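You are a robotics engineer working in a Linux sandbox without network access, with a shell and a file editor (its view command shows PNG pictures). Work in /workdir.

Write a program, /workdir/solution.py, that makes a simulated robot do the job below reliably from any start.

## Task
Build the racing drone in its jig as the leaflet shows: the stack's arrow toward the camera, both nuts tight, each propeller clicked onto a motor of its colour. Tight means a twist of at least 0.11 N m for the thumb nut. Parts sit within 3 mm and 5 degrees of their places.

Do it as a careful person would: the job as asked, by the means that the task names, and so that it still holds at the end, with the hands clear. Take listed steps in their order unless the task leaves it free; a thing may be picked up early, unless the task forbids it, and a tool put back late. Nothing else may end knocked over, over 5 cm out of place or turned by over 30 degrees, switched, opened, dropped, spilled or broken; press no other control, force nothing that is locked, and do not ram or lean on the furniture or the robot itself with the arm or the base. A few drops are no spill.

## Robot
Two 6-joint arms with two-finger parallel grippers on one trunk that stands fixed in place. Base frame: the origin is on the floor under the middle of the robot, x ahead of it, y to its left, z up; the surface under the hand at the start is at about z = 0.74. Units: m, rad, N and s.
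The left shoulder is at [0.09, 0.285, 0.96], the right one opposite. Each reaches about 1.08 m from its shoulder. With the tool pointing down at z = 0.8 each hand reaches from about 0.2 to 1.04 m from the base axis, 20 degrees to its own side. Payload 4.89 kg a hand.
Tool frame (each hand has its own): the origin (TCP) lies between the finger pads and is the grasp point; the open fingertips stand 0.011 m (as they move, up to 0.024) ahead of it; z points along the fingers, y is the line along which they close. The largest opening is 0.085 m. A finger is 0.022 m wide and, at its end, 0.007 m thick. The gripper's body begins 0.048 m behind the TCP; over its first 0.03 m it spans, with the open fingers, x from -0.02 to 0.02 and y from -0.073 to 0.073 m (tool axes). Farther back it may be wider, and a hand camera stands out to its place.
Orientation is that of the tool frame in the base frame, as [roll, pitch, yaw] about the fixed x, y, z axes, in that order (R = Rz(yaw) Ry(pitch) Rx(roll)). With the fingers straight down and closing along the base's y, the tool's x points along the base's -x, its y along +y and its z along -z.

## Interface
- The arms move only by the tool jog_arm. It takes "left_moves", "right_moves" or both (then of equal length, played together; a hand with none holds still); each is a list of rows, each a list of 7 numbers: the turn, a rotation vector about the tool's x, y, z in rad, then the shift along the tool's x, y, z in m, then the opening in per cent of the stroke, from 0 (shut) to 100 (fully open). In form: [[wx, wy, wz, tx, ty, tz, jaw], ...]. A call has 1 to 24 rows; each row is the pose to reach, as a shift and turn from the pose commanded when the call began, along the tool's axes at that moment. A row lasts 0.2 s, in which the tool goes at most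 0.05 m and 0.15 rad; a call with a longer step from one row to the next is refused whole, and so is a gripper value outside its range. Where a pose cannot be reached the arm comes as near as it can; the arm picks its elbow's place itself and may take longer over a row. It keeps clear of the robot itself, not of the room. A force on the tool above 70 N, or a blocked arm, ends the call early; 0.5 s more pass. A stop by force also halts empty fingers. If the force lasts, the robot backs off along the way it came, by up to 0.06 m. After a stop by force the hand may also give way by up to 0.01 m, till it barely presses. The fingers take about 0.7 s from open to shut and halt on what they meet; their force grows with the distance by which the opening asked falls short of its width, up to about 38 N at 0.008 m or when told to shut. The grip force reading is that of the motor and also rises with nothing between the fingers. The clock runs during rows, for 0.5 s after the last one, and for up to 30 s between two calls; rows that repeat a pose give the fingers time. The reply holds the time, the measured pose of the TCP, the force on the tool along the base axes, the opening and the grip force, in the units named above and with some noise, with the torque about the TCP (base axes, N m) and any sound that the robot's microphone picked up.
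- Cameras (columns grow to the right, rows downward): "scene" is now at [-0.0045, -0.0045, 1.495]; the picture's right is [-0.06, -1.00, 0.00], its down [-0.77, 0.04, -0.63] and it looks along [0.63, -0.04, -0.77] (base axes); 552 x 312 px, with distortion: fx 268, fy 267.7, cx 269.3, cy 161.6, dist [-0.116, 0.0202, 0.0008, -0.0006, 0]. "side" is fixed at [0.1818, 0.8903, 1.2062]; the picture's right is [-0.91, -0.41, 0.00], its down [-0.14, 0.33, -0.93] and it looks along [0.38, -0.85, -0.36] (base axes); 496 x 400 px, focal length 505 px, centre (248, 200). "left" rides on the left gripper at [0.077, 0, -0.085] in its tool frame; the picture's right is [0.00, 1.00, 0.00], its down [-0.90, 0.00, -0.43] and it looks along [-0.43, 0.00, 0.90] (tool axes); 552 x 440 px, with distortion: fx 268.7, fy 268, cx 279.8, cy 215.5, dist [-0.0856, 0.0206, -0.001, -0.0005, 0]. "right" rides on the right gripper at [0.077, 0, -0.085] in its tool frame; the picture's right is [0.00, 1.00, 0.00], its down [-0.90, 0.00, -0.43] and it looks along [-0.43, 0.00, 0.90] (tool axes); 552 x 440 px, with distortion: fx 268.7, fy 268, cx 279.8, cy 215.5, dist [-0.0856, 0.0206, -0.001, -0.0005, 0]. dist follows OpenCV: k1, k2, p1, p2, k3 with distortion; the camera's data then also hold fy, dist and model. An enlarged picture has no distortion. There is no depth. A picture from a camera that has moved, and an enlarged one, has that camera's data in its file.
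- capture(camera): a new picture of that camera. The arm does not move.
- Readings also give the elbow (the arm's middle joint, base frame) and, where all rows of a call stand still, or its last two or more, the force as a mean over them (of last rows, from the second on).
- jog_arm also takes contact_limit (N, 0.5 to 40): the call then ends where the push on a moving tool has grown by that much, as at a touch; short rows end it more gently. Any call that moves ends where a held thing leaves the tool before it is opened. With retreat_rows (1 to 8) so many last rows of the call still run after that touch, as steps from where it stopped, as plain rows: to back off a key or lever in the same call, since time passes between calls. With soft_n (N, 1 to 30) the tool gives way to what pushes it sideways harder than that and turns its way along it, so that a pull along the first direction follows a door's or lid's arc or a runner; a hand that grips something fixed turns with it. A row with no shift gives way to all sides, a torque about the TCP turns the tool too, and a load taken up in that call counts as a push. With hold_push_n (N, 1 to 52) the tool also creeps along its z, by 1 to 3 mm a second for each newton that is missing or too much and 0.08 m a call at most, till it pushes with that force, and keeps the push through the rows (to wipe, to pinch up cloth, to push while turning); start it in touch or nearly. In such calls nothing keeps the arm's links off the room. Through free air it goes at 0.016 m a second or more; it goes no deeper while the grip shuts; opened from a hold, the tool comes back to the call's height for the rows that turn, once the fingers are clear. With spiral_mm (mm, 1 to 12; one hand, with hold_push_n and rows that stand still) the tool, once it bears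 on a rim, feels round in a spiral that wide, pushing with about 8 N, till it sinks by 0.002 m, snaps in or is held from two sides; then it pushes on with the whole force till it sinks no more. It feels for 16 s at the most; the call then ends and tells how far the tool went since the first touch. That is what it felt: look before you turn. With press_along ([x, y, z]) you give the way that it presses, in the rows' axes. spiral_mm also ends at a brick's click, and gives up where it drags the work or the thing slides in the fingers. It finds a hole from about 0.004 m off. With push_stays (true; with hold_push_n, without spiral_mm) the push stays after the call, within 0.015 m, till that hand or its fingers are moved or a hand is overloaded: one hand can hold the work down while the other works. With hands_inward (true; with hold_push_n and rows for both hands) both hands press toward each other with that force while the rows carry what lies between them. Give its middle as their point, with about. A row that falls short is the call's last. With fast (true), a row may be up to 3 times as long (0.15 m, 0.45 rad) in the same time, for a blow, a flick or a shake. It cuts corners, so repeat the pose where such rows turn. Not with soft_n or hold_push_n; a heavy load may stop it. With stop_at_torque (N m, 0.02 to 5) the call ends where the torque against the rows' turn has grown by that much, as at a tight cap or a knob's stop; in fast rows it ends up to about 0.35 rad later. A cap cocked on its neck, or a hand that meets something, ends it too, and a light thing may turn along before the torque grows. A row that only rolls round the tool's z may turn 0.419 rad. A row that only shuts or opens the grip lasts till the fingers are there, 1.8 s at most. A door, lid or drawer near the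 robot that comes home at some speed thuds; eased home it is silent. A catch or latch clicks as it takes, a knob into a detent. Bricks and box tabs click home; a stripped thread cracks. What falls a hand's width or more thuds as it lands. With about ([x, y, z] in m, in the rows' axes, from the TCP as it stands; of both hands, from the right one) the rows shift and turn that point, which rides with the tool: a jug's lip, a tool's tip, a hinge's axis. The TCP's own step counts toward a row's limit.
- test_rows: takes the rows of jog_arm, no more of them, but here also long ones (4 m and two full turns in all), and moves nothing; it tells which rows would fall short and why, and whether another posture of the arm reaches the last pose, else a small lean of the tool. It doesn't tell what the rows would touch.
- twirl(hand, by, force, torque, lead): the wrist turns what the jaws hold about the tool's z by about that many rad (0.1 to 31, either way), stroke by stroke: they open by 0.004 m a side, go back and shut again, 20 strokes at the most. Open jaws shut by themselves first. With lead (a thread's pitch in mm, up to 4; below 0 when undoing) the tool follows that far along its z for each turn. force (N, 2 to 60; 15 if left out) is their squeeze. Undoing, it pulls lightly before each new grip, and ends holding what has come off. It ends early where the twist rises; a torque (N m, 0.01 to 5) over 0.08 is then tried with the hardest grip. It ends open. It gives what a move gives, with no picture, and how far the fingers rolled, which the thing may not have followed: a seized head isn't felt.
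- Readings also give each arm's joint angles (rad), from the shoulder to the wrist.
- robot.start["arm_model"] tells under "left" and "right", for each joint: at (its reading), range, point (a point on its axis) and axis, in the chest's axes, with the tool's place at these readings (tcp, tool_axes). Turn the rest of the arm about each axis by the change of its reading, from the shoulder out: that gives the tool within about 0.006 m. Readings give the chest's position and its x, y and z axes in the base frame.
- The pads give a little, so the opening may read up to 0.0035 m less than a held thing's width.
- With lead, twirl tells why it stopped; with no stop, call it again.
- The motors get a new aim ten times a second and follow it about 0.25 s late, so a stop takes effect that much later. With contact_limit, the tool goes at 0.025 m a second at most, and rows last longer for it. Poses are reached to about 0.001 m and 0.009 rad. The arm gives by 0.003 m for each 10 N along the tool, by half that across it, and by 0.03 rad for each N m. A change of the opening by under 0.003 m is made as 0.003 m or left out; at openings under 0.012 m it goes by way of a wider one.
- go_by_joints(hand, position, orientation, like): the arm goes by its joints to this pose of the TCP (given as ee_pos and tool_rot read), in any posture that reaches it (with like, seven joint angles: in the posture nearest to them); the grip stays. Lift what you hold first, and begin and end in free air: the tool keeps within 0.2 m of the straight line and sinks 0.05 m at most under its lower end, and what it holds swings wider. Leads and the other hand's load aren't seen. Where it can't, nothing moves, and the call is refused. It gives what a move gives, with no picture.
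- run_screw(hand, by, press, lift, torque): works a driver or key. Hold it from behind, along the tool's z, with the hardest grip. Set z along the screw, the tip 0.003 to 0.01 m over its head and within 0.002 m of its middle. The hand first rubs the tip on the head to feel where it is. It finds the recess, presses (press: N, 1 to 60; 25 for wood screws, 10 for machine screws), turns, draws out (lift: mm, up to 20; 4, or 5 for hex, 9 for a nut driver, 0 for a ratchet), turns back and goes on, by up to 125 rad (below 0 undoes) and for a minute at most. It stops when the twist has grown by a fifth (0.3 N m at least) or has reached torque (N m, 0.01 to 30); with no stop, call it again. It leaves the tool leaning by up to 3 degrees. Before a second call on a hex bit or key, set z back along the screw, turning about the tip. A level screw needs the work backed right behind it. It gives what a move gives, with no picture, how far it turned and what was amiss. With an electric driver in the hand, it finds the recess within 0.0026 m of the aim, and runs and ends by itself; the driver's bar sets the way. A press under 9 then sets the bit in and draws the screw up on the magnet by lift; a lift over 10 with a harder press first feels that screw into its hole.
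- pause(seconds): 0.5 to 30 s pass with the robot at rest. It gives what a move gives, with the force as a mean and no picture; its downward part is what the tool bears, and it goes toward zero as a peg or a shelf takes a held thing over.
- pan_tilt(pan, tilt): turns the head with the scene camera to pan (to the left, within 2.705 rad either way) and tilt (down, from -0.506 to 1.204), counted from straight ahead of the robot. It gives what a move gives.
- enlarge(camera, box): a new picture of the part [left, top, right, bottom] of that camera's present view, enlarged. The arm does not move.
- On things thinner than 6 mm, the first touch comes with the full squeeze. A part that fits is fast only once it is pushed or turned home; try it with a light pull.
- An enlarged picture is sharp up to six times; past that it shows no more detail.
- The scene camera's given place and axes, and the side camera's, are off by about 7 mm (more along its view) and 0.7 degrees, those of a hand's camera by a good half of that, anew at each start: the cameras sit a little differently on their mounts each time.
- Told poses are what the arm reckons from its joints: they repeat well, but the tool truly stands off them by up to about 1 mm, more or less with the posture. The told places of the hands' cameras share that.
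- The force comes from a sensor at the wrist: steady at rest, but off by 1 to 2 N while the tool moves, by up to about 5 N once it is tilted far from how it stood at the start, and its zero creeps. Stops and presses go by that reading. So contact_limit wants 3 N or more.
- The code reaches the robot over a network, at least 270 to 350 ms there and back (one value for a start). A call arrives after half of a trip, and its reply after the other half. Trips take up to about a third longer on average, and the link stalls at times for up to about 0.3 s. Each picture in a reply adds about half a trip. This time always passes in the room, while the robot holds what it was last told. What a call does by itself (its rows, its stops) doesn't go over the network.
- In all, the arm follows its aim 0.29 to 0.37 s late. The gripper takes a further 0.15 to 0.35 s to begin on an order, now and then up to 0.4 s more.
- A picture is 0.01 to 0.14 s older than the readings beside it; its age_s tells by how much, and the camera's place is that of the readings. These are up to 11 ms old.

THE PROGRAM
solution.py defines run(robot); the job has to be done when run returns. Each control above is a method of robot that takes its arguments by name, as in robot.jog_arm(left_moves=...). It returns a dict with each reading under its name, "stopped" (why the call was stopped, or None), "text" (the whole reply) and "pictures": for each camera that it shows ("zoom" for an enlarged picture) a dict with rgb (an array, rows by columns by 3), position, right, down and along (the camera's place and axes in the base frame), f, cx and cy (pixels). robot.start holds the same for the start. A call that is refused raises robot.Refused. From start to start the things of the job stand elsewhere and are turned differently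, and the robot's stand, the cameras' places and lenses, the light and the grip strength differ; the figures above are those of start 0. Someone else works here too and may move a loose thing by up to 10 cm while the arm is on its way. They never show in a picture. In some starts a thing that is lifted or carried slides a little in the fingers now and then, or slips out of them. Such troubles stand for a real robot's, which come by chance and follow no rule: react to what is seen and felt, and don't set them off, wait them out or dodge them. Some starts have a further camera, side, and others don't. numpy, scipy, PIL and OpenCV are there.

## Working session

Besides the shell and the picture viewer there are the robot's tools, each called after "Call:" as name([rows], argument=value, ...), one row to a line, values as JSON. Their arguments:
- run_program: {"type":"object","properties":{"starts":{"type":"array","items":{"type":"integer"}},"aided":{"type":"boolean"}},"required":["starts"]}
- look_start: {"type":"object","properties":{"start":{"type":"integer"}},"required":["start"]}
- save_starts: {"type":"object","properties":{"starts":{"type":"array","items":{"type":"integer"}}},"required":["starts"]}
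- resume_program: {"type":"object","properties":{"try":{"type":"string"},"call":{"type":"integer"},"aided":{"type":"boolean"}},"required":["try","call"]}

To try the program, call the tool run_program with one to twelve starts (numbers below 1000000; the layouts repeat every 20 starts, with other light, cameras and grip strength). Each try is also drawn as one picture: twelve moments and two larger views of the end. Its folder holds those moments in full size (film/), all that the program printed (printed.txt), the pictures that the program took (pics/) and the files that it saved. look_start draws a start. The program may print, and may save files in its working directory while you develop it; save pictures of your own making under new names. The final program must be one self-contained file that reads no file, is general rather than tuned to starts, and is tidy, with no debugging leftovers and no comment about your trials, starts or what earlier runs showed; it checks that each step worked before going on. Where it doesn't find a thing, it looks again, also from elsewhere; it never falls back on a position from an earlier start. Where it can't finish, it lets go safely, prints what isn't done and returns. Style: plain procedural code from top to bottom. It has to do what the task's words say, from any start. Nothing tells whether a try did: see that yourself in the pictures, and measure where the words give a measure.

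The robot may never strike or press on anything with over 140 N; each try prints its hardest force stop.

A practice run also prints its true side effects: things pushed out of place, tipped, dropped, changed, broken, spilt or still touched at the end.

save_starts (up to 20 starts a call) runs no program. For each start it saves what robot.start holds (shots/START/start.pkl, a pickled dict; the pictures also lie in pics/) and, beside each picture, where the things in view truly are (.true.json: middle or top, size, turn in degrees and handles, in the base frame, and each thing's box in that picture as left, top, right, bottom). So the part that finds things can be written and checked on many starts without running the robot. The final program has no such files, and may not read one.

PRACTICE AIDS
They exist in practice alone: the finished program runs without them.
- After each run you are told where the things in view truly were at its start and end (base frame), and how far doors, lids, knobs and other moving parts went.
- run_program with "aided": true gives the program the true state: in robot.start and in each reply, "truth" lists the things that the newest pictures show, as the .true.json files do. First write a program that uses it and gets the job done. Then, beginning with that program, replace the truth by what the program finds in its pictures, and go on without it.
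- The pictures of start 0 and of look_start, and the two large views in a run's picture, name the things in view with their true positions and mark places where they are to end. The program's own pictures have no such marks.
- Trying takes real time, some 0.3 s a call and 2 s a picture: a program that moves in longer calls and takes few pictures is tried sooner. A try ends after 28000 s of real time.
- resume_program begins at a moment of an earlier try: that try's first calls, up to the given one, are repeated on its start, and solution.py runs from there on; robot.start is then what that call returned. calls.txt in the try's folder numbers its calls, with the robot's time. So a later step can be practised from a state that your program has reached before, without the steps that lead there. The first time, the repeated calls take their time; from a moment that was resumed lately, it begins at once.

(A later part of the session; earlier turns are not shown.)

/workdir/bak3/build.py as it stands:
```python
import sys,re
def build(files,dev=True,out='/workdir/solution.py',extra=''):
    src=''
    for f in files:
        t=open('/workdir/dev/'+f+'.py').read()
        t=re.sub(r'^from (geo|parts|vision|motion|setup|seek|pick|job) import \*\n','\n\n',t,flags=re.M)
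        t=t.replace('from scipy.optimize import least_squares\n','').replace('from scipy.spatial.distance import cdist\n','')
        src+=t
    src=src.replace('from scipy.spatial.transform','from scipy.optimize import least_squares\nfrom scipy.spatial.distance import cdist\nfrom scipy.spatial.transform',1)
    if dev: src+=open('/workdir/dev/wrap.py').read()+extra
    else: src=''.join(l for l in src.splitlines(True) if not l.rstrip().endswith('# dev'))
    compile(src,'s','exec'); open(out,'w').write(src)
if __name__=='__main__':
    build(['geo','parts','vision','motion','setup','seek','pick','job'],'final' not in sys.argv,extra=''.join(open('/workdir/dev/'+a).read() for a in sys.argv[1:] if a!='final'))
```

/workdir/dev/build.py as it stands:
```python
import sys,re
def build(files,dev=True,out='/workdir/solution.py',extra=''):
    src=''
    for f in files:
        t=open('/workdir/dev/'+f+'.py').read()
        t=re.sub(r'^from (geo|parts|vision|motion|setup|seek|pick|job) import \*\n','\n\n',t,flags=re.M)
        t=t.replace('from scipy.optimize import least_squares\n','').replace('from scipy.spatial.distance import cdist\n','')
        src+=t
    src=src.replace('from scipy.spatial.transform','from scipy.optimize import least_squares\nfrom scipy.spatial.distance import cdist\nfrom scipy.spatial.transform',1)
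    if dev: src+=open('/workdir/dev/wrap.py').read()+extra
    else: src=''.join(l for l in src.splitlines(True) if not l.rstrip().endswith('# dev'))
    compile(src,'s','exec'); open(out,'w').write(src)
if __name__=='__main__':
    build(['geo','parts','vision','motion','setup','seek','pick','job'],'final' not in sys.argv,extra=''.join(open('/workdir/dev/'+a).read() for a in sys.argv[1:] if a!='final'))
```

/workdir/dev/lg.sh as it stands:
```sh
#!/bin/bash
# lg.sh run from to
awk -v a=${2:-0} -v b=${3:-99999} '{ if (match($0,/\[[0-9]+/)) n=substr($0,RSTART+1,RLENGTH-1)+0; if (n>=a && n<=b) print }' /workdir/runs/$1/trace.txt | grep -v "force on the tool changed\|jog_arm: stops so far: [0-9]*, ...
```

```bash
cd /workdir/dev; ./lg.sh 015_start13 | cut -c1-200 | grep -v "seen\|jig" | tail -60
```

```text
[8 22s] fix [ -0.73 -3.1 2.34 0.15 1.66 -7.18 426.72 -135.42 1.33] rms 0.68
[20 52s] fix [ 1.85 3.66 5.33 -4.64 0.09 5.11 426.45 -134.55 4.89] rms 0.45
[27 84s] track blue arm 0.87 0.78 [ 0.0005 -0.0006 0.3896 0.2632 0.1988 0.74 ]
[28 84s] take blue arm left cost 0.4 gap 0.005 [ 0. -0. 0. 0.085 0. 0.025] [0.3418 0.2311 0.7654]
[32 92s] in hand [0.92, 0.88, 0.91] 0.92 [ 0.8 -0.8 2.7 -0.4 -0.2 0. ] open 0.0122
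[35 100s] in hand [0.93, 0.95, 0.96] 0.93 [-2.5 -0.2 -0.6 -0. -0. -0. ] open 0.0122
[36 100s] anchor bottom plate 0.99 [-0.4 0.2 -0.1 0.3 -0.4 -0. ]
[39 105s] in hand [0.93, 0.96, 0.96] 0.93 [-1.2 0.8 0.6 0. -0.1 0.1] open 0.0122
[39 105s] miss [[-0.02, -0.31, 0.61], [0.03, -0.36, 0.65]] tilt 0.003
[40 108s] miss [[0.08, -0.21, -0.79], [0.13, -0.26, -0.75]] tilt 0.003
[41 112s] lowered to 0.5 [-0.2 -0.5 3. ] open 0.0122
[47 118s] anchor bottom plate 0.91 [-0.2 1.6 3.6 -0.1 0.2 -0. ]
[47 118s] seated? blue arm 0.84 [[0.1, 0.1, -1.1], [0.1, 0.1, -1.0]] [-0.007 -0.009 -0. ]
[47 118s] done: blue arm
[51 130s] track blue propeller 0.93 0.86 [-0. 0. 1.1381 0.3629 -0.4504 0.756 ]
[51 130s] take blue propeller right cost 0.3 gap 0.005 [ 0. -0. 3.142 0. -0. 0.03 ] [ 0.3629 -0.4504 0.7859]
[61 160s] met None [-1.2 -1.4 2. -0.1 -1. 1.4] [ 3.7 3.9 -2.5] [-1.7 -0.5 0.7]
[63 163s] shut [-1.2 -1.3 2. -0.2 -0.3 0. ] 0.0148 [ 5. 3.5 -2.6]
[69 181s] aside blue propeller [ 0. -0. 0. 0.444 0.286 0.767]
[79 200s] locate blue propeller [0.93, 0.93, 0.93, 0.93] [-0.0003 -0.0012 0.2473 0.443 0.2851 0.7404]
[80 200s] take blue propeller left cost 0.3 gap 0.005 [ 0. -0. 0. -0. 0. 0.026] [0.4431 0.2851 0.7658]
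[84 212s] in hand [0.58, 0.55, 0.62] 0.58 [-0.2 0.4 1. -0.3 -0. 0. ] open 0.0148
[87 219s] in hand [0.59, 0.6, 0.61] 0.59 [-0.5 0.8 -0.3 -0. 0. 0.1] open 0.0148
[88 219s] anchor blue arm 0.98 [ 0.4 -1.4 13.4 -0.6 -1.9 0. ]
[91 224s] in hand [0.4, 0.46, 0.45] 0.4 [-0.2 0.6 -7.2 0. -0. 0.6] open 0.0148
[91 224s] miss [[-0.43, -0.39, 0.82]] tilt 0.002
[92 226s] miss [[-0.53, -0.69, -0.48]] tilt 0.002
[93 228s] miss [[-0.09, 0.27, -0.28]] tilt 0.002
[94 231s] lowered to -0.3 [ 0.1 -0.4 0.5] open 0.0148
[100 241s] pressed 20 -0.2 [-5.1 4. 19. ] False
[101 244s] pressed 30 -0.3 [-7.1 5.8 29.9] False
[102 246s] pressed 40 -0.3 [-10.1 7.4 41.3] False
[103 248s] pressed 50 -0.3 [-11.7 9.3 50.5] False
[104 250s] take blue propeller left cost 0.5 gap 0.005 [ 0. -0. 0. -0. 0. 0.03] [ 0.5162 -0.0439 0.8099]
[115 283s] met None [ 1.8 1.6 0.9 -0.7 -0.5 1.7] [-1.9 -0.8 1.2] [ 4.2 -1. 1.5]
[117 286s] shut [ 1.8 1.7 0.6 -0.7 -0.7 0.2] 0.0148 [-1.9 0.2 1.1]
[123 304s] aside blue propeller [-0. -0. -0. 0.449 -0.554 0.767]
[133 322s] locate blue propeller [0.94, 0.94, 0.94, 0.94] [-0.0304 -0.0106 0.1714 0.4465 -0.554 0.7399]
[134 322s] take blue propeller right cost 0.1 gap 0.005 [ 0. -0. 0. -0. 0. 0.026] [ 0.4461 -0.5532 0.7658]
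[138 334s] in hand [0.61, 0.63, 0.64] 0.61 [ 1.1 -0.7 -2.1 0.9 0.2 -0. ] open 0.0152
[141 343s] in hand [0.56, 0.58, 0.58] 0.56 [ 0.2 -0.1 -0.6 -0. 0. -0.1] open 0.0152
[142 343s] anchor blue arm 0.97 [-0.1 -0.8 -8.6 0.4 0.2 0. ]
[145 349s] in hand [0.6, 0.64, 0.64] 0.6 [ 0.2 -0.8 -0.2 -0. -0. -0. ] open 0.0152
[145 349s] miss [[0.93, -0.39, -0.02]] tilt 0.002
[146 351s] miss [[0.03, 0.01, -0.12]] tilt 0.002
[147 354s] lowered to 1.7 [0.5 0.8 0.8] open 0.0152
[153 365s] pressed 20 -0.9 [-3.8 -0.2 21.2] False
[154] jog_arm: heard: snap
[154 367s] pressed 30 -2.0 [-5.2 -1.2 31.5] True
[155 369s] done: blue propeller
```

```bash
cd /workdir/dev; cat job.py pick.py
```

```text
from pick import *
# ---------------------------------------------------------------- setting it on its seat

NUT_TORQUE = 0.16
NUT_PITCH = 0.8


def measure_anchors(world, anchors, views, blockers):
    """Measure the parts that a seat belongs to, each from where the one before it turned out to be."""
    moved = np.eye(4)
    for anchor in anchors:
        first = anchor is anchors[0]
        swings = (0, -0.015, 0.015, -0.03, 0.03) if anchor["sort"] == "arm" else (0,)
        slack = (2e-3, 2e-3, 0.01, 2 * MM, 2 * MM, 0.05 * MM) if first else (1e-3, 1e-3, 3e-3, 0.5 * MM, 0.5 * MM, 0.05 * MM)
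        T, share = measure(anchor["model"], turned(moved @ anchor["T"], swings), views, (3 if first else 0.8) * MM,
                           slack, obstacles(world, anchor)[2:] + blockers)
        print("anchor", anchor["kind"], round(share, 2), (untwist(inv(anchor["T"]) @ T) * 1000).round(1))  # dev
        if share < 0.3 and first:
            return False
        T = T if share >= 0.3 else moved @ anchor["T"]
        T = flat(*T[:2, 3], anchor["T"][2, 3], yaw_of(T))
        moved, anchor["T"] = T @ inv(anchor["T"]), T
    return True


def sight_seat(world, hand, anchors, offset):
    """Bring the held part beside its seat and measure both. Returns the seat, or None if that fails."""
    part = hand["held"]
    offset = min(alike(part, offset),
                 key=lambda T: seat_cost(world, hand, part, anchors[-1]["T"] @ T @ inv(hand["in hand"]), hand["opening"]))
    for x, y in np.multiply(part["sight"], [(1, 1), (1, -1), (1.3, 1.3), (1.3, -1.3)]) * MM:
        seat = anchors[-1]["T"] @ offset
        tool = seat @ inv(hand["in hand"])
        goal = shift(*holes_of(part, seat).mean(0) - tool[:3, 3]) @ tool @ shift(-x, -y)
        goal = at_height(goal, cruising_height(world, hand))
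        if abs(wrist_angle(hand, goal)) > WRIST_RANGE + 0.05 or leaflet_room(world, apply(goal, moving_points(hand))) < 0.01:
            continue
        travel(world, hand, goal)
        if not hand["held"] or not measure_in_hand(world, hand):
            return None
        pins = np.vstack([holes_of(part, seat @ shift(z=z * MM)) for z in (0, part["entry"])])
        view = look(world, hand, pins, 30 * MM)
        if measure_anchors(world, anchors, [view], [(part["model"]["solids"], view["tool"] @ hand["in hand"])]):
            return anchors[-1]["T"] @ offset
    return None


def line_up(world, hand, seat):
    """Hold the part just above its pins, with its holes over them; returns whether that worked."""
    part = hand["held"]
    wanted = seat @ shift(z=(part["entry"] + 3) * MM)
    if travel(world, hand, shift(z=5 * MM) @ wanted @ inv(hand["in hand"])):
        return False
    go(hand, wanted @ inv(hand["in hand"]), step=2 * MM, contact_limit=4)
    if not hand["held"] or not measure_in_hand(world, hand):
        return False
    for allowed in np.arange(0.35, 1.2, 0.15) * MM:
        now = hand["pose"] @ hand["in hand"]
        askew = wrap(yaw_of(now) - yaw_of(wanted))
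        if part["sort"] == "nut":
            wanted, askew = wanted @ turn(z=askew), 0
        miss = np.linalg.norm((holes_of(part, now) - holes_of(part, wanted))[:, :2], axis=1).max()
        print("miss", ((holes_of(part, now) - holes_of(part, wanted)) * 1000).round(2).tolist(), "tilt", round(tilt_of(now), 3))  # dev
        if miss < allowed and max(tilt_of(now), abs(askew)) < 0.015:
            break
        change = untwist(inv(hand["pose"]) @ wanted @ inv(hand["in hand"]))
        go(hand, hand["aim"] @ twist(change * (0.7 if miss < MM and tilt_of(now) < 0.02 else 1)), step=4 * MM)
    return hand["held"] is not None


def wiggle(hand, radius, unloaded):
    """Circle the held part a little under a light push, then give way to what pushes it sideways."""
    centre = hand["aim"]
    circle = [shift(radius * np.cos(a), radius * np.sin(a)) @ centre for a in np.arange(9) * np.pi / 4]
    jog(hand, circle + [centre], hold_push_n=3, press_along=[*map(float, -centre[2, :3])])
    push = hand["force"] - unloaded
    print("wiggled", hand["pose"][:3, 3], push.round(1))  # dev
    go(hand, shift(*push[:2] * 0.15 * MM, 1.6 * MM) @ hand["aim"])


def lower(hand, seat):
    """Feel the held part down its pins; returns whether it got down."""
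    part, unloaded = hand["held"], hand["force"]
    height = holes_of(part, hand["pose"] @ hand["in hand"])[:, 2].mean() - seat[2, 3]
    floor, lowest = hand["pose"][2, 3] - height, hand["aim"][2, 3] - height - 0.8 * MM
    for radius in (0, 0.8 * MM, 1.4 * MM, 2 * MM):
        if radius:
            wiggle(hand, radius, unloaded)
        go(hand, at_height(hand["aim"], lowest), step=1.2 * MM, contact_limit=4)
        print("lowered to", round((hand["pose"][2, 3] - floor) * 1000, 1), (hand["force"] - unloaded).round(1), "open", hand["opening"])  # dev
        if not hand["held"] or hand["pose"][2, 3] - floor < (part["rest"] + 0.8) * MM:
            break
    return hand["held"] is not None and hand["pose"][2, 3] - floor < (part["rest"] + 2.5) * MM


def set_down(world, hand, anchors, offset):
    """Put the held part on its seat and keep hold of it. If that fails, the hand ends empty."""
    part = hand["held"]
    for _ in range(3):
        seat = sight_seat(world, hand, anchors, offset)
        if seat is None or not line_up(world, hand, seat):
            break
        clear = hand["aim"][2, 3] + 3 * MM
        if lower(hand, seat):
            return True
        if not hand["held"] or not lift(hand, clear - hand["aim"][2, 3]):
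            let_go(world, hand)
            return False
    if hand["held"]:
        put_aside(world, hand)
    else:
        let_go(world, hand)
    return False


def tighten(hand):
    """Run the nut between the fingers down its stud; returns whether it came tight."""
    jog(hand, [hand["aim"]] * 2, hold_push_n=8, spiral_mm=3)
    if not hand["held"]:
        return False
    give_up_hold(hand, hand["pose"])
    for _ in range(6):
        reply = hand["robot"].twirl(hand=hand["name"], by=31, force=15, torque=NUT_TORQUE, lead=NUT_PITCH)
        take_readings(hand, reply)
        hand["aim"] = hand["pose"]
        set_opening(hand, hand["opening"])
        print("twirl", hand["pose"][:3, 3], hand["opening"], hand["force"])  # dev
        if reply["stopped"]:
            return "torque asked" in reply["stopped"]
    return False


def press(world, hand, part, forces):
    """Press on the part with the shut fingertips, with one force after the other until something clicks.

    Returns whether they met it where it was thought to be.
    """
    crown = apply(part["T"], np.multiply(part["crown"], MM))
    top = tool_pose(*crown + (0, 0, fingertip(0)), yaw_of(hand["aim"] @ DOWN))
    grip(hand, 0)
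    met = not travel(world, hand, shift(z=5 * MM) @ top) and go(hand, shift(z=-7 * MM) @ top, step=1.5 * MM, contact_limit=4)
    for force in forces if met else ():
        jog(hand, [hand["aim"]] * 7, hold_push_n=force)
        print("pressed", force, round((hand["pose"][2, 3] - top[2, 3]) * 1000, 1), hand["force"], hand["clicked"])  # dev
        if hand["clicked"]:
            break
    rise(world, hand)
    return bool(met)


def gap_on_pins(part, seat):
    """How high the part stands over its seat; infinite if it is not on its pins."""
    for T in alike(part, seat):
        off = holes_of(part, part["T"]) - holes_of(part, T)
        if np.linalg.norm(off[:, :2], axis=1).max() < (6 if part["sort"] == "nut" else 2.5) * MM:
            return off[:, 2].max() if off[:, 2].max() < part["entry"] * MM else np.inf
    return np.inf


def inspect(world, hand, part, anchors, offset):
    """Look from two sides how the part sits on its seat."""
    views = look_twice(world, hand, middle_of(part), yaw_of(hand["aim"] @ DOWN), outline(part, part["T"]))
    measure_anchors(world, anchors, views, [])
    seat = min(alike(part, anchors[-1]["T"] @ offset), key=lambda T: abs(wrap(yaw_of(T) - yaw_of(part["T"]))))
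    starts = [seat @ flat(0, 0, z * MM, yaw) for z in (0, 3, 6) for yaw in (0, -0.025, 0.025)]
    T, share = measure(part["model"], starts, views, 2 * MM, (0.03, 0.03, 0.03, 3 * MM, 3 * MM, 3 * MM), obstacles(world, part)[2:])
    print("seated?", part["kind"], round(share, 2), ((holes_of(part, T) - holes_of(part, seat)) * 1000).round(1).tolist(), untwist(inv(seat) @ T)[:3].round(3))  # dev
    part["sure"] = share > 0.35 and gap_on_pins({**part, "T": T}, seat) < np.inf
    if part["sure"]:
        part["T"] = T


def make_fast(world, hand, part, anchors, offset):
    """Fasten or let go of the part that is on its pins, and see how it sits. A propeller only clicks the right way up."""
    if part["sort"] == "nut" and hand["held"]:
        part["fastened"] = tighten(hand)
    let_go(world, hand)
    if part["sort"] == "propeller":
        part["sure"] = press(world, hand, part, (20, 30, 40, 50)) or hand["clicked"]
        part["fastened"], part["upside down"] = hand["clicked"], part["sure"] and not hand["clicked"]
        part["T"] = flat(*(anchors[-1]["T"] @ offset)[:3, 3], yaw_of(part["T"]))
        return
    inspect(world, hand, part, anchors, offset)
    if part["sure"] and part["sort"] != "nut" and gap_on_pins(part, anchors[-1]["T"] @ offset) > 1.6 * MM:
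        press(world, hand, part, (6,))
        inspect(world, hand, part, anchors, offset)


def clear_seat(world, part, seat):
    """Put aside the loose parts that lie where this one is to go."""
    way = np.vstack([outline(part, shift(z=z * MM) @ seat) for z in (0, 10, 20)])
    for other in lying_parts(world):
        margin = (12 if other["sort"] == "mid plate" else 2) * MM
        if other is not part and not other["placed"] and clearance(way, [(other["model"]["solids"], other["T"])]) < margin:
            put_aside(world, pick(world, other, other["T"]))


def fit(world, kind, anchors, offset):
    """One step of the leaflet: a part of this kind goes to this offset from the last of the anchors."""
    seat = anchors[-1]["T"] @ offset
    loose = [part for part in world["parts"] if part["kind"] == kind and not part["placed"]]
    costs = [min([plan["cost"] for plan in plan_grasps(world, part, seat)] + [40]) if part["sure"] else 50 for part in loose]
    part = loose[np.argmin(costs)]
    clear_seat(world, part, seat)
    for _ in range(12):
        if not part["sure"]:
            seek(world, part)
        seat = anchors[-1]["T"] @ offset
        gap = gap_on_pins(part, seat)
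        if gap < 2.5 * MM and (part["fastened"] or part["sort"] not in ("nut", "propeller")):
            part.update(T=flat(*part["T"][:2, 3], seat[2, 3], yaw_of(part["T"])), placed=True)
            print("done:", kind)
            return part
        if part["upside down"]:
            turn_over(world, part)
            continue
        if gap < np.inf and part["sort"] == "nut":
            plan = plan_grasps(world, part, seat)[0]
            hand = use(world, plan["hand"])
            take(world, hand, part, plan)
        else:
            hand = pick(world, part, seat)
            hand["clicked"] = False
            if not set_down(world, hand, anchors, offset):
                continue
        make_fast(world, hand, part, anchors, offset)
    raise Unfinished(f"the {kind} does not stay on its seat")


def build(world):
    """The leaflet's steps in their order."""
    bottom = world["parts"][0]
    arms = [fit(world, colour + " arm", [bottom], flat(0, 0, 2.9 * MM, np.radians(yaw)))
            for colour, yaw in (("blue", -135), ("red", -45), ("blue", 45), ("red", 135))]
    mid = fit(world, "mid plate", [bottom], shift(z=8.9 * MM))
    fit(world, "stack", [mid], shift(z=2.8 * MM))
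    fit(world, "camera", [mid], shift(-59.6 * MM, 0, 2.8 * MM))
    top = fit(world, "top plate", [mid, bottom], shift(z=37.8 * MM))
    for x in (-40, 40):
        fit(world, "nut", [top, bottom], shift(x * MM, 0, 40.2 * MM))
    motors = sorted(arms, key=lambda arm: -arm["T"][1, 0] - 0.3 * arm["T"][0, 0])
    for turn_number, arm in enumerate(motors):
        try:
            fit(world, arm["kind"].replace("arm", "propeller"), [arm], shift(128 * MM, 0, 25.1 * MM))
        except OutOfReach:
            if turn_number >= len(arms):
                raise
            motors.append(arm)


def run(robot):
    world = {"hands": {name: new_hand(robot, name) for name in ("left", "right")}, "parts": [], "stands": [], "bumps": 0}
    try:
        find_bench(world, robot)
        survey(world)
        build(world)
    except (Unfinished, robot.Refused) as reason:
        undone = [part["kind"] for part in world["parts"] if not part["placed"]] or ["all parts"]
        print(f"Not finished: {reason}. Still to fit: {', '.join(undone)}.")
    if "leaflet" in world:
        for hand in world["hands"].values():
            if hand["held"]:
                put_aside(world, hand)
            park(world, hand)
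from seek import *
# ---------------------------------------------------------------- picking a part up

DETOUR = 6
HANDOVER_HEIGHT = 1.18


def nearby(world, part, T):
    """The obstacles that the hand may meet while it handles the part at this pose."""
    things = obstacles(world, part)
    return things[:2] + [thing for thing in things[2:] if np.linalg.norm(thing[1][:2, 3] - T[:2, 3]) < 0.25]


def floor_at(z):
    return [np.array([[0.0, 0.0, 1.0, 0.0]])], shift(z=z)


def reach_cost(world, hand, part, tool):
    """How awkward this tool pose is for the hand, the more so where a like grip on the part has failed."""
    if abs(wrist_angle(hand, tool)) > WRIST_RANGE:
        return np.inf
    across = max(0, 0.05 - hand["side"] * (tool[1, 3] - world["jig"][1, 3]))
    failures = sum(np.linalg.norm(T[:2, 3] - tool[:2, 3]) < 0.012 and abs(T[:3, 1] @ tool[:3, 1]) > 0.92 for T in part["misses"])
    return 0.1 * abs(wrist_angle(hand, tool)) + 15 * across + 60 * crowding(hand, tool) + 2 * failures ** 2


def seat_cost(world, hand, part, tool, width):
    """How awkward it is to let go of the part at this tool pose."""
    if abs(wrist_angle(hand, tool)) > WRIST_RANGE:
        return np.inf
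    room = clearance(apply(tool, hand_points(width + 5 * MM)), nearby(world, part, tool))
    return 0.3 * abs(wrist_angle(hand, tool)) + 8 * ramp(room, 2 * MM, -2 * MM) + 60 * crowding(hand, tool)


def sunk_in(tool, width, floors):
    """By how much the fingers have to be drawn back to clear these floors."""
    return np.clip(0.5 * MM - clearance(apply(tool, hand_points(width)), floors), 0, 5 * MM) / abs(tool[2, 2])


def finger_room(tool, width, things):
    """What it costs to put the fingers round something this wide and shut them, and the best gap to leave at each side."""
    room, gap = max((min(clearance(apply(tool, hand_points(width + 2 * gap)), things), gap), gap)
                    for gap in (5 * MM, 3.5 * MM, 2 * MM))
    room = min(room, clearance(apply(tool, hand_points(width)), things) + MM)
    return 6 * ramp(room, 3 * MM, 0) + 6 * ramp(room, MM, -MM) + 10 * ramp(room, 0, -8 * MM), gap


def by_cost(plans):
    return sorted((plan for plan in plans if plan["cost"] < np.inf), key=lambda plan: plan["cost"])


def plan_grasps(world, part, seat, ways=None):
    """Ways to take the part from its upper side, best first.

    Those that don't suit the seat get a lie: they are detours by way of a free place on the table.
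    """
    things, plans = nearby(world, part, part["T"]) + [floor_at(table_level(world) - 3 * MM)], []
    for x, yaw, lean, tip, width, liking in ways or part["grips"]:
        width, lean = width * MM, np.radians(lean)
        grasp = (flat(x * MM, 0, (tip + 10 * abs(np.sin(lean))) * MM, np.radians(yaw)) @ turn(y=lean)
                 @ DOWN @ shift(z=-fingertip(width)))
        tool = part["T"] @ grasp
        sunk = sunk_in(tool, width, things + [floor_at(table_level(world))]) if tip < 0 else 0
        cramp, gap = finger_room(tool @ shift(z=-sunk - 2.5 * MM * (sunk > 0)), width, things)
        cramp += 3 * (sunk > 1.5 * MM) + 10 * (sunk > max(1.5, 1.3 - tip) * MM)
        for name, hand in world["hands"].items():
            seating = liking + min(seat_cost(world, hand, part, T @ grasp, width)
                                   for T in alike(part, seat)[::part["copies"] // 4 or 1])
            plans.append({"cost": cramp + reach_cost(world, hand, part, tool) + 0.1 * liking, "seating": seating,
                          "hand": name, "grasp": grasp, "width": width, "gap": gap, "tip": tip, "leeway": max(1, 3 - tip)})
    best = {name: min(plan["seating"] for plan in plans if plan["hand"] == name) for name in world["hands"]}
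    for plan in plans:
        plan["cost"] += min(plan["seating"], best[plan["hand"]] + DETOUR) - min(best.values())
        if plan["seating"] > best[plan["hand"]] + DETOUR:
            plan["lie"] = np.eye(4)
    return by_cost(plans)


def workable(tool, sideways):
    """Whether the hand, with its camera, can work at the table while it leans like this, at most so far toward a finger."""
    return tool[2, 2] < -0.55 and abs(tool[2, 1]) < sideways and -0.65 < tool[2, 0] < 0.83


def plan_pinches(world, part):
    """Ways to take the part with a leaning hand so that it can be set down elsewhere, as near to upright as may be."""
    things, floor, plans = nearby(world, part, part["T"]), floor_at(lowest_of(part, part["T"])), []
    for place, angles, width, depth in part["pinches"]:
        width = width * MM
        for side in turned(shift(*np.multiply(place, MM)) @ turn(*np.radians(angles)), (0, np.pi)):
            for lean in np.radians(np.arange(0, 360, 7.5)):
                grasp = side @ turn(y=lean) @ shift(z=depth * MM - fingertip(width))
                lies = [lie for lie in lies_of(part) if workable(lie @ grasp, 0.66)]
                if lies and workable(part["T"] @ grasp, 0.3):
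                    sunk = sunk_in(part["T"] @ grasp, width, [floor])
                    grasp, lie = grasp @ shift(z=-sunk), min(lies, key=tilt_of)
                    tool = part["T"] @ grasp
                    cramp, gap = finger_room(tool, width, things)
                    cost = DETOUR + 0.8 * cramp + 0.4 * sunk / MM + 5 * tilt_of(lie) + 2 + tool[2, 2] + (lie @ grasp)[2, 2]
                    for name, hand in world["hands"].items():
                        plans.append({"cost": cost + reach_cost(world, hand, part, tool), "hand": name, "grasp": grasp,
                                      "width": width, "gap": gap, "tip": 2, "leeway": depth, "lie": lie})
    return plans


def ways_to_take(world, part, seat):
    """All plans in the order of their liking."""
    plans = plan_grasps(world, part, seat) if tilt_of(part["T"]) < (0.5 if part["lies"] else 1.1) else []
    yield from (plan for plan in plans if plan["cost"] < DETOUR)
    yield from by_cost([plan for plan in plans if plan["cost"] >= DETOUR] + plan_pinches(world, part))


def choose_grasp(world, part, seat):
    """The best way to take the part that an arm can reach, or None."""
    for _, plan in zip(range(80), ways_to_take(world, part, seat)):
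        if reaches(use(world, plan["hand"]), part["T"] @ plan["grasp"]):
            return plan
    return None


def take(world, hand, part, plan):
    """Lower the open fingers round the part and shut them; returns whether they hold it."""
    tool, opening = part["T"] @ plan["grasp"], plan["width"] + 2 * plan["gap"]
    top = max(outline(part, part["T"])[:, 2].max() + 4 * MM, table_level(world) + LOOSE_HEIGHT)
    over = tool @ shift(z=(top - apply(tool, hand_points(opening))[:, 2].min()) / tool[2, 2])
    set_opening(hand, opening)
    print("take", part["kind"], plan["hand"], "cost", round(plan["cost"], 1), "gap", plan["gap"], untwist(plan["grasp"] @ DOWN).round(3), tool[:3, 3])  # dev
    if travel(world, hand, over):
        return False
    touched = go(hand, shift(*0.7 * (over[:3, 3] - hand["pose"][:3, 3])) @ tool, step=4 * MM, contact_limit=4)
    print("touched", round((inv(hand["pose"]) @ tool)[2, 3] * 1000, 1), hand["force"]) if touched else 0  # dev
    if touched and (inv(hand["pose"]) @ tool)[2, 3] > plan["leeway"] * MM:
        return False
    if touched and plan["tip"] < 0:
        set_opening(hand, 0)
        jog(hand, [hand["aim"]] * 2, hold_push_n=2)
    else:
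        if touched:
            go(hand, hand["aim"] @ shift(z=fingertip(opening) - fingertip(plan["width"]) - 0.5 * MM))
        grip(hand, 0)
    if all(abs(hand["opening"] + 1.5 * MM - width) > 4 * MM for width in [plan["width"]] + [way[4] * MM for way in part["grips"]]):
        print("missed", hand["opening"])  # dev
        return False
    hand["held"], hand["in hand"] = part, inv(shift(z=hand["pose"][2, 3] - tool[2, 3]) @ tool) @ part["T"]
    return True


def lift(hand, height):
    """Draw the held part straight up; returns whether it came freely."""
    return not go(hand, shift(z=height) @ hand["aim"], step=5 * MM, contact_limit=12) and hand["held"] is not None


def let_go(world, hand):
    """Open a little if the fingers are shut, and rise clear."""
    if hand["held"]:
        give_up_hold(hand, hand["pose"])
    if hand["jaw"] == 0:
        grip(hand, hand["opening"] + 6.5 * MM)
    rise(world, hand)


def measure_in_hand(world, hand, fresh=False):
    """Look how the held part sits in the fingers; returns whether it shows there.

    A part that has just been taken may sit a little off along the pads. Later it may have slid and pivoted.
    """
    part = hand["held"]
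    view = look(world, hand, outline(part, hand["pose"] @ hand["in hand"]))
    now, pads = view["tool"] @ hand["in hand"], view["tool"] @ shift(z=fingertip(hand["opening"]) - 3 * MM)
    slid = [pads @ twist((0, pitch, 0, 0, 0, sink)) @ inv(pads) @ now
            for pitch in np.arange(-0.2, 0.21, 0.025) for sink in np.arange(-1, 5.1, 0.75) * MM]
    along, down = (3 * MM, 0.05 * MM) if fresh else (0.05 * MM, 2 * MM)
    fits = [measure(part["model"], [now], [view], 5 * MM * fresh, (0.005, 0.005, 0.01, along, 2 * MM, down)),
            measure(part["model"], [now] + slid, [view], 0, (0.01, 0.02, 0.01, 0.05 * MM, 2 * MM, 2 * MM)),
            measure(part["model"], [now] + slid[::4], [view], 5 * MM, (0.02, 0.05, 0.03, 3 * MM, 2 * MM, MM))]
    T, share = fits[np.argmax([fit[1] - doubt for fit, doubt in zip(fits, (0, 0.08, 0.12))])]
    print("in hand", [round(float(fit[1]), 2) for fit in fits], round(share, 2), (untwist(inv(now) @ T) * 1000).round(1), "open", hand["opening"])  # dev
    if share > 0.35:
        hand["in hand"] = inv(view["tool"]) @ T
    return share > 0.35


def put_aside(world, hand, lie=np.eye(4)):
    """Set the held part down on a free piece of the table, lying this way. If that is not upright, it is turned."""
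    part, tool = hand["held"], lie @ inv(hand["in hand"])
    tool = turn(z=yaw_of(hand["aim"] @ DOWN) - yaw_of(tool @ DOWN)) @ tool
    body = moving_points(hand)
    low = apply(tool, body)[:, 2].min()
    foot = body[apply(tool, body)[:, 2] < low + LOOSE_HEIGHT][::3]
    taken = np.vstack([outline(other, other["T"]) for other in lying_parts(world)] + world["stands"]
                      + [apply(world["jig"], JIG["edges"][:, :3])])
    farthest, turning, options = (0.16, -0.002, []) if tilt_of(lie) < 0.5 else (0.02, 0.01, [])
    for x in np.arange(-0.16, 0.11, 0.02):
        for y in np.arange(0.16, 0.43, 0.02):
            for yaw in np.radians((0, 45, -45, 90, -90)):
                T = flat(*apply(world["jig"], (x, hand["side"] * y, -JIG_THICKNESS - low)), yaw) @ tool
                spread = apply(inv(world["jig"]) @ T, foot)[:, 0]
                within_reach = not crowding(hand, T) and not crowding(hand, shift(*T[:3, 3] - (0.02, 0, 0)))
                if within_reach and abs(wrist_angle(hand, T)) < WRIST_RANGE - 0.3 and -0.2 < spread.min() and spread.max() < farthest:
                    room = min(cdist(apply(T, foot)[:, :2], taken[::2, :2]).min(), leaflet_room(world, apply(T, body)), 0.035)
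                    options.append((room - 0.03 * np.linalg.norm(T[:2, 3] - hand["aim"][:2, 3]) + turning * abs(yaw), T))
    goals = [T for _, T in sorted(options, key=lambda option: -option[0])]
    goal = next((T for T in goals[:60:3] if reaches(hand, T)), goals[0])
    print("aside", part["kind"], untwist(goal @ DOWN).round(3))  # dev
    if not travel(world, hand, shift(z=0.02) @ goal) and hand["held"]:
        go(hand, shift(z=-4 * MM) @ goal, step=1.5 * MM, contact_limit=3)
    let_go(world, hand)


def watch(world, part, plan):
    """Look at the part just before taking it; returns whether it lies about as it was thought to."""
    hand, expected, yaw = use(world, plan["hand"]), middle_of(part), yaw_of(part["T"] @ plan["grasp"] @ DOWN)
    set_opening(hand, plan["width"] + 2 * plan["gap"])
    if part["sort"] != "mid plate" and tilt_of(part["T"]) < 0.5 and go_and_watch(world, hand, expected, yaw):
        if track(world, part, look(world, hand)):
            return True
    part["sure"] = locate(world, part, look_twice(world, hand, expected, yaw), expected)
    return part["sure"] and np.linalg.norm(middle_of(part) - expected) < 0.02


def pick(world, part, seat):
    """Find the part, take it and lift it. Returns the hand that holds it."""
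    for _ in range(12):
        if not part["sure"]:
            seek(world, part)
        plan = choose_grasp(world, part, seat)
        if plan and not part["fresh"]:
            if not watch(world, part, plan):
                continue
            plan = choose_grasp(world, part, seat)
        part["fresh"] = False
        if not plan:
            part["sure"] = False
            continue
        hand, tool = use(world, plan["hand"]), part["T"] @ plan["grasp"]
        if "lie" in plan:
            if take(world, hand, part, plan) and lift(hand, 0.018):
                put_aside(world, hand, plan["lie"])
                continue
        else:
            if part["sort"] == "nut":
                spin = turn(z=yaw_of(plan["grasp"] @ DOWN))
                part["T"], plan["grasp"] = part["T"] @ spin, inv(spin) @ plan["grasp"]
            if take(world, hand, part, plan) and measure_in_hand(world, hand, fresh=True) and lift(hand, 0.018):
                return hand
        let_go(world, hand)
        part["sure"] = False
        part["misses"].append(tool)
    raise OutOfReach(f"the {part['kind']} could not be picked up")


def level_pose(x, y, bearing):
    """A tool pose high over the bench, with the fingers pointing level along this bearing and the camera below them."""
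    return flat(x, y, HANDOVER_HEIGHT, bearing) @ turn(y=-np.pi / 2) @ DOWN


def hand_over(world, giver):
    """Pass a propeller, held by the upper half of its hub, to the other hand, which takes the other half from beneath.

    Both hands go back to their sides. Returns the other hand.
    """
    part, side = giver["held"], giver["side"]
    taker = world["hands"]["right" if side > 0 else "left"]
    opposite, back = shift(z=2 * fingertip(giver["opening"])) @ turn(y=np.pi), shift(z=-0.06)
    park(world, giver)
    homes, ahead = (giver["aim"], taker["aim"]), level_pose(0.55, -side * 0.25, 0)
    if giver["held"] and not go(giver, level_pose(0.48, side * 0.05, side * 0.87) @ opposite, step=0.025):
        meeting = giver["pose"] @ shift(x=core_of(part, giver["in hand"])[0]) @ opposite
        set_opening(taker, giver["opening"] + 7 * MM)
        if not go(taker, ahead, meeting @ back) and not go(taker, meeting @ shift(z=-8 * MM), step=0.01):
            touched = go(taker, meeting @ shift(z=1.5 * MM), step=MM, contact_limit=3)
            print("met", touched, (untwist(inv(meeting) @ taker["pose"]) * 1000).round(1), taker["force"], giver["force"])  # dev
            go(taker, taker["aim"] @ shift(z=-1.5 * MM))
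            grip(taker, 0)
            print("shut", (untwist(inv(meeting) @ taker["pose"]) * 1000).round(1), taker["opening"], taker["force"])  # dev
            if abs(taker["opening"] - giver["opening"]) < 3 * MM:
                give_up_hold(giver, giver["pose"])
                grip(giver, giver["opening"] + 7 * MM)
                taker["held"], taker["in hand"] = part, giver["in hand"]
            else:
                grip(taker, giver["opening"] + 7 * MM)
        go(taker, taker["aim"] @ back, step=0.01)
        go(taker, ahead, homes[1], step=0.025)
    go(giver, homes[0], step=0.025)
    return taker


def turn_over(world, part):
    """Lift an upside-down propeller off its shaft and lay it on the table the right way up."""
    plan = plan_grasps(world, part, part["T"], grips((0,), (0, 180), 5.6, 15))[0]
    hand = use(world, plan["hand"])
    part["upside down"] = False
    if take(world, hand, part, plan) and lift(hand, 0.018):
        for holder in (hand_over(world, hand), hand):
            if holder["held"]:
                put_aside(world, holder)
    else:
        let_go(world, hand)
    part["sure"] = False
```

```bash
cd /workdir/dev; python3 build.py; mkdir -p ../bak4; cp *.py *.sh ../bak4/; cat wrap.py; cat sm.sh lg.sh
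```

```text
# ---- development wrapper
import pickle as _pickle, time as _time, traceback as _tb
np.set_printoptions(precision=4, suppress=True, linewidth=200)
_LOG = []
_TR = open("trace.txt", "w")
def _trace(*a):
    _print(*a, file=_TR); _TR.flush()
class _Proxy:
    def __init__(s, r):
        s.r = r; s.start = r.start; s.Refused = r.Refused; s.t = r.start["t"]; s.n = 0; s.limit = s.t + 2000
        _LOG.append(("start", {}, r.start))
    def __getattr__(s, name):
        if name.startswith("__"): raise AttributeError(name)
        def call(**kw):
            if s.t > s.limit: raise RuntimeError("watchdog")
            rep = getattr(s.r, name)(**kw); s.n += 1
            _LOG.append((name, kw, rep)); s.t = rep.get("t", s.t)
            extra = [l for l in rep.get("text", "").split("\n") if l and not l.startswith(("left", "right", "chest", "head", "t:", "stops so far"))]
            if name in ("jog_arm", "twirl", "pause") and extra:
                _trace(f"[{s.n}]    {name}:", " | ".join(extra))
            return rep
        return call
_print = print
_P = [None]
def print(*a, **k):
    _trace(f"[{_P[0].n} {_P[0].t:.0f}s]", *a)
    if str(a[0]).startswith("Not fin"): _print(*a)
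_run = run
def run(robot):
    _P[0] = _Proxy(robot); t = _time.time()
    try: _run(_P[0])
    except Exception: _trace(_tb.format_exc()); _print(_tb.format_exc()[-600:])
    finally:
        for _, _, rep in _LOG:
            for p in (rep.get("pictures") or {}).values():
                p["rgb"] = cv2.imencode(".png", p["rgb"])[1]
        _pickle.dump(_LOG, open("log.pkl", "wb"))
        _print("real", round(_time.time() - t), "cpu", round(_time.process_time()), "sim", _P[0].t, "calls", _P[0].n)
#!/bin/bash
# compact event list of a run
grep -h "DROPPED\|SLIPPED\|GONE\|done:\|Not fin\|passed its\|NO WAY" /workdir/runs/$1/trace.txt | sed -E 's/^\[([0-9]+)[^]]*\] +/\1:/; s/ (sight_seat|line_up).*//; s/(SLIPPED|GONE) ([a-z ]+) \[.*/\1 \2/; s/DROPPED/D/; s/done: /+/; s/Not finished.*/END/; s/jog_arm.*limit at/HIT/; s/\(the read.*//; s/propeller/prop/; s/ plate//' | tr '\n' ' '; echo
#!/bin/bash
# lg.sh run from to
awk -v a=${2:-0} -v b=${3:-99999} '{ if (match($0,/\[[0-9]+/)) n=substr($0,RSTART+1,RLENGTH-1)+0; if (n>=a && n<=b) print }' /workdir/runs/$1/trace.txt | grep -v "force on the tool changed\|jog_arm: stops so far: [0-9]*, the hardest at [0-9]* N$" | sed 's/  */ /g; s/; the commanded pose is now the measured one//' | cut -c1-${4:-160}
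```

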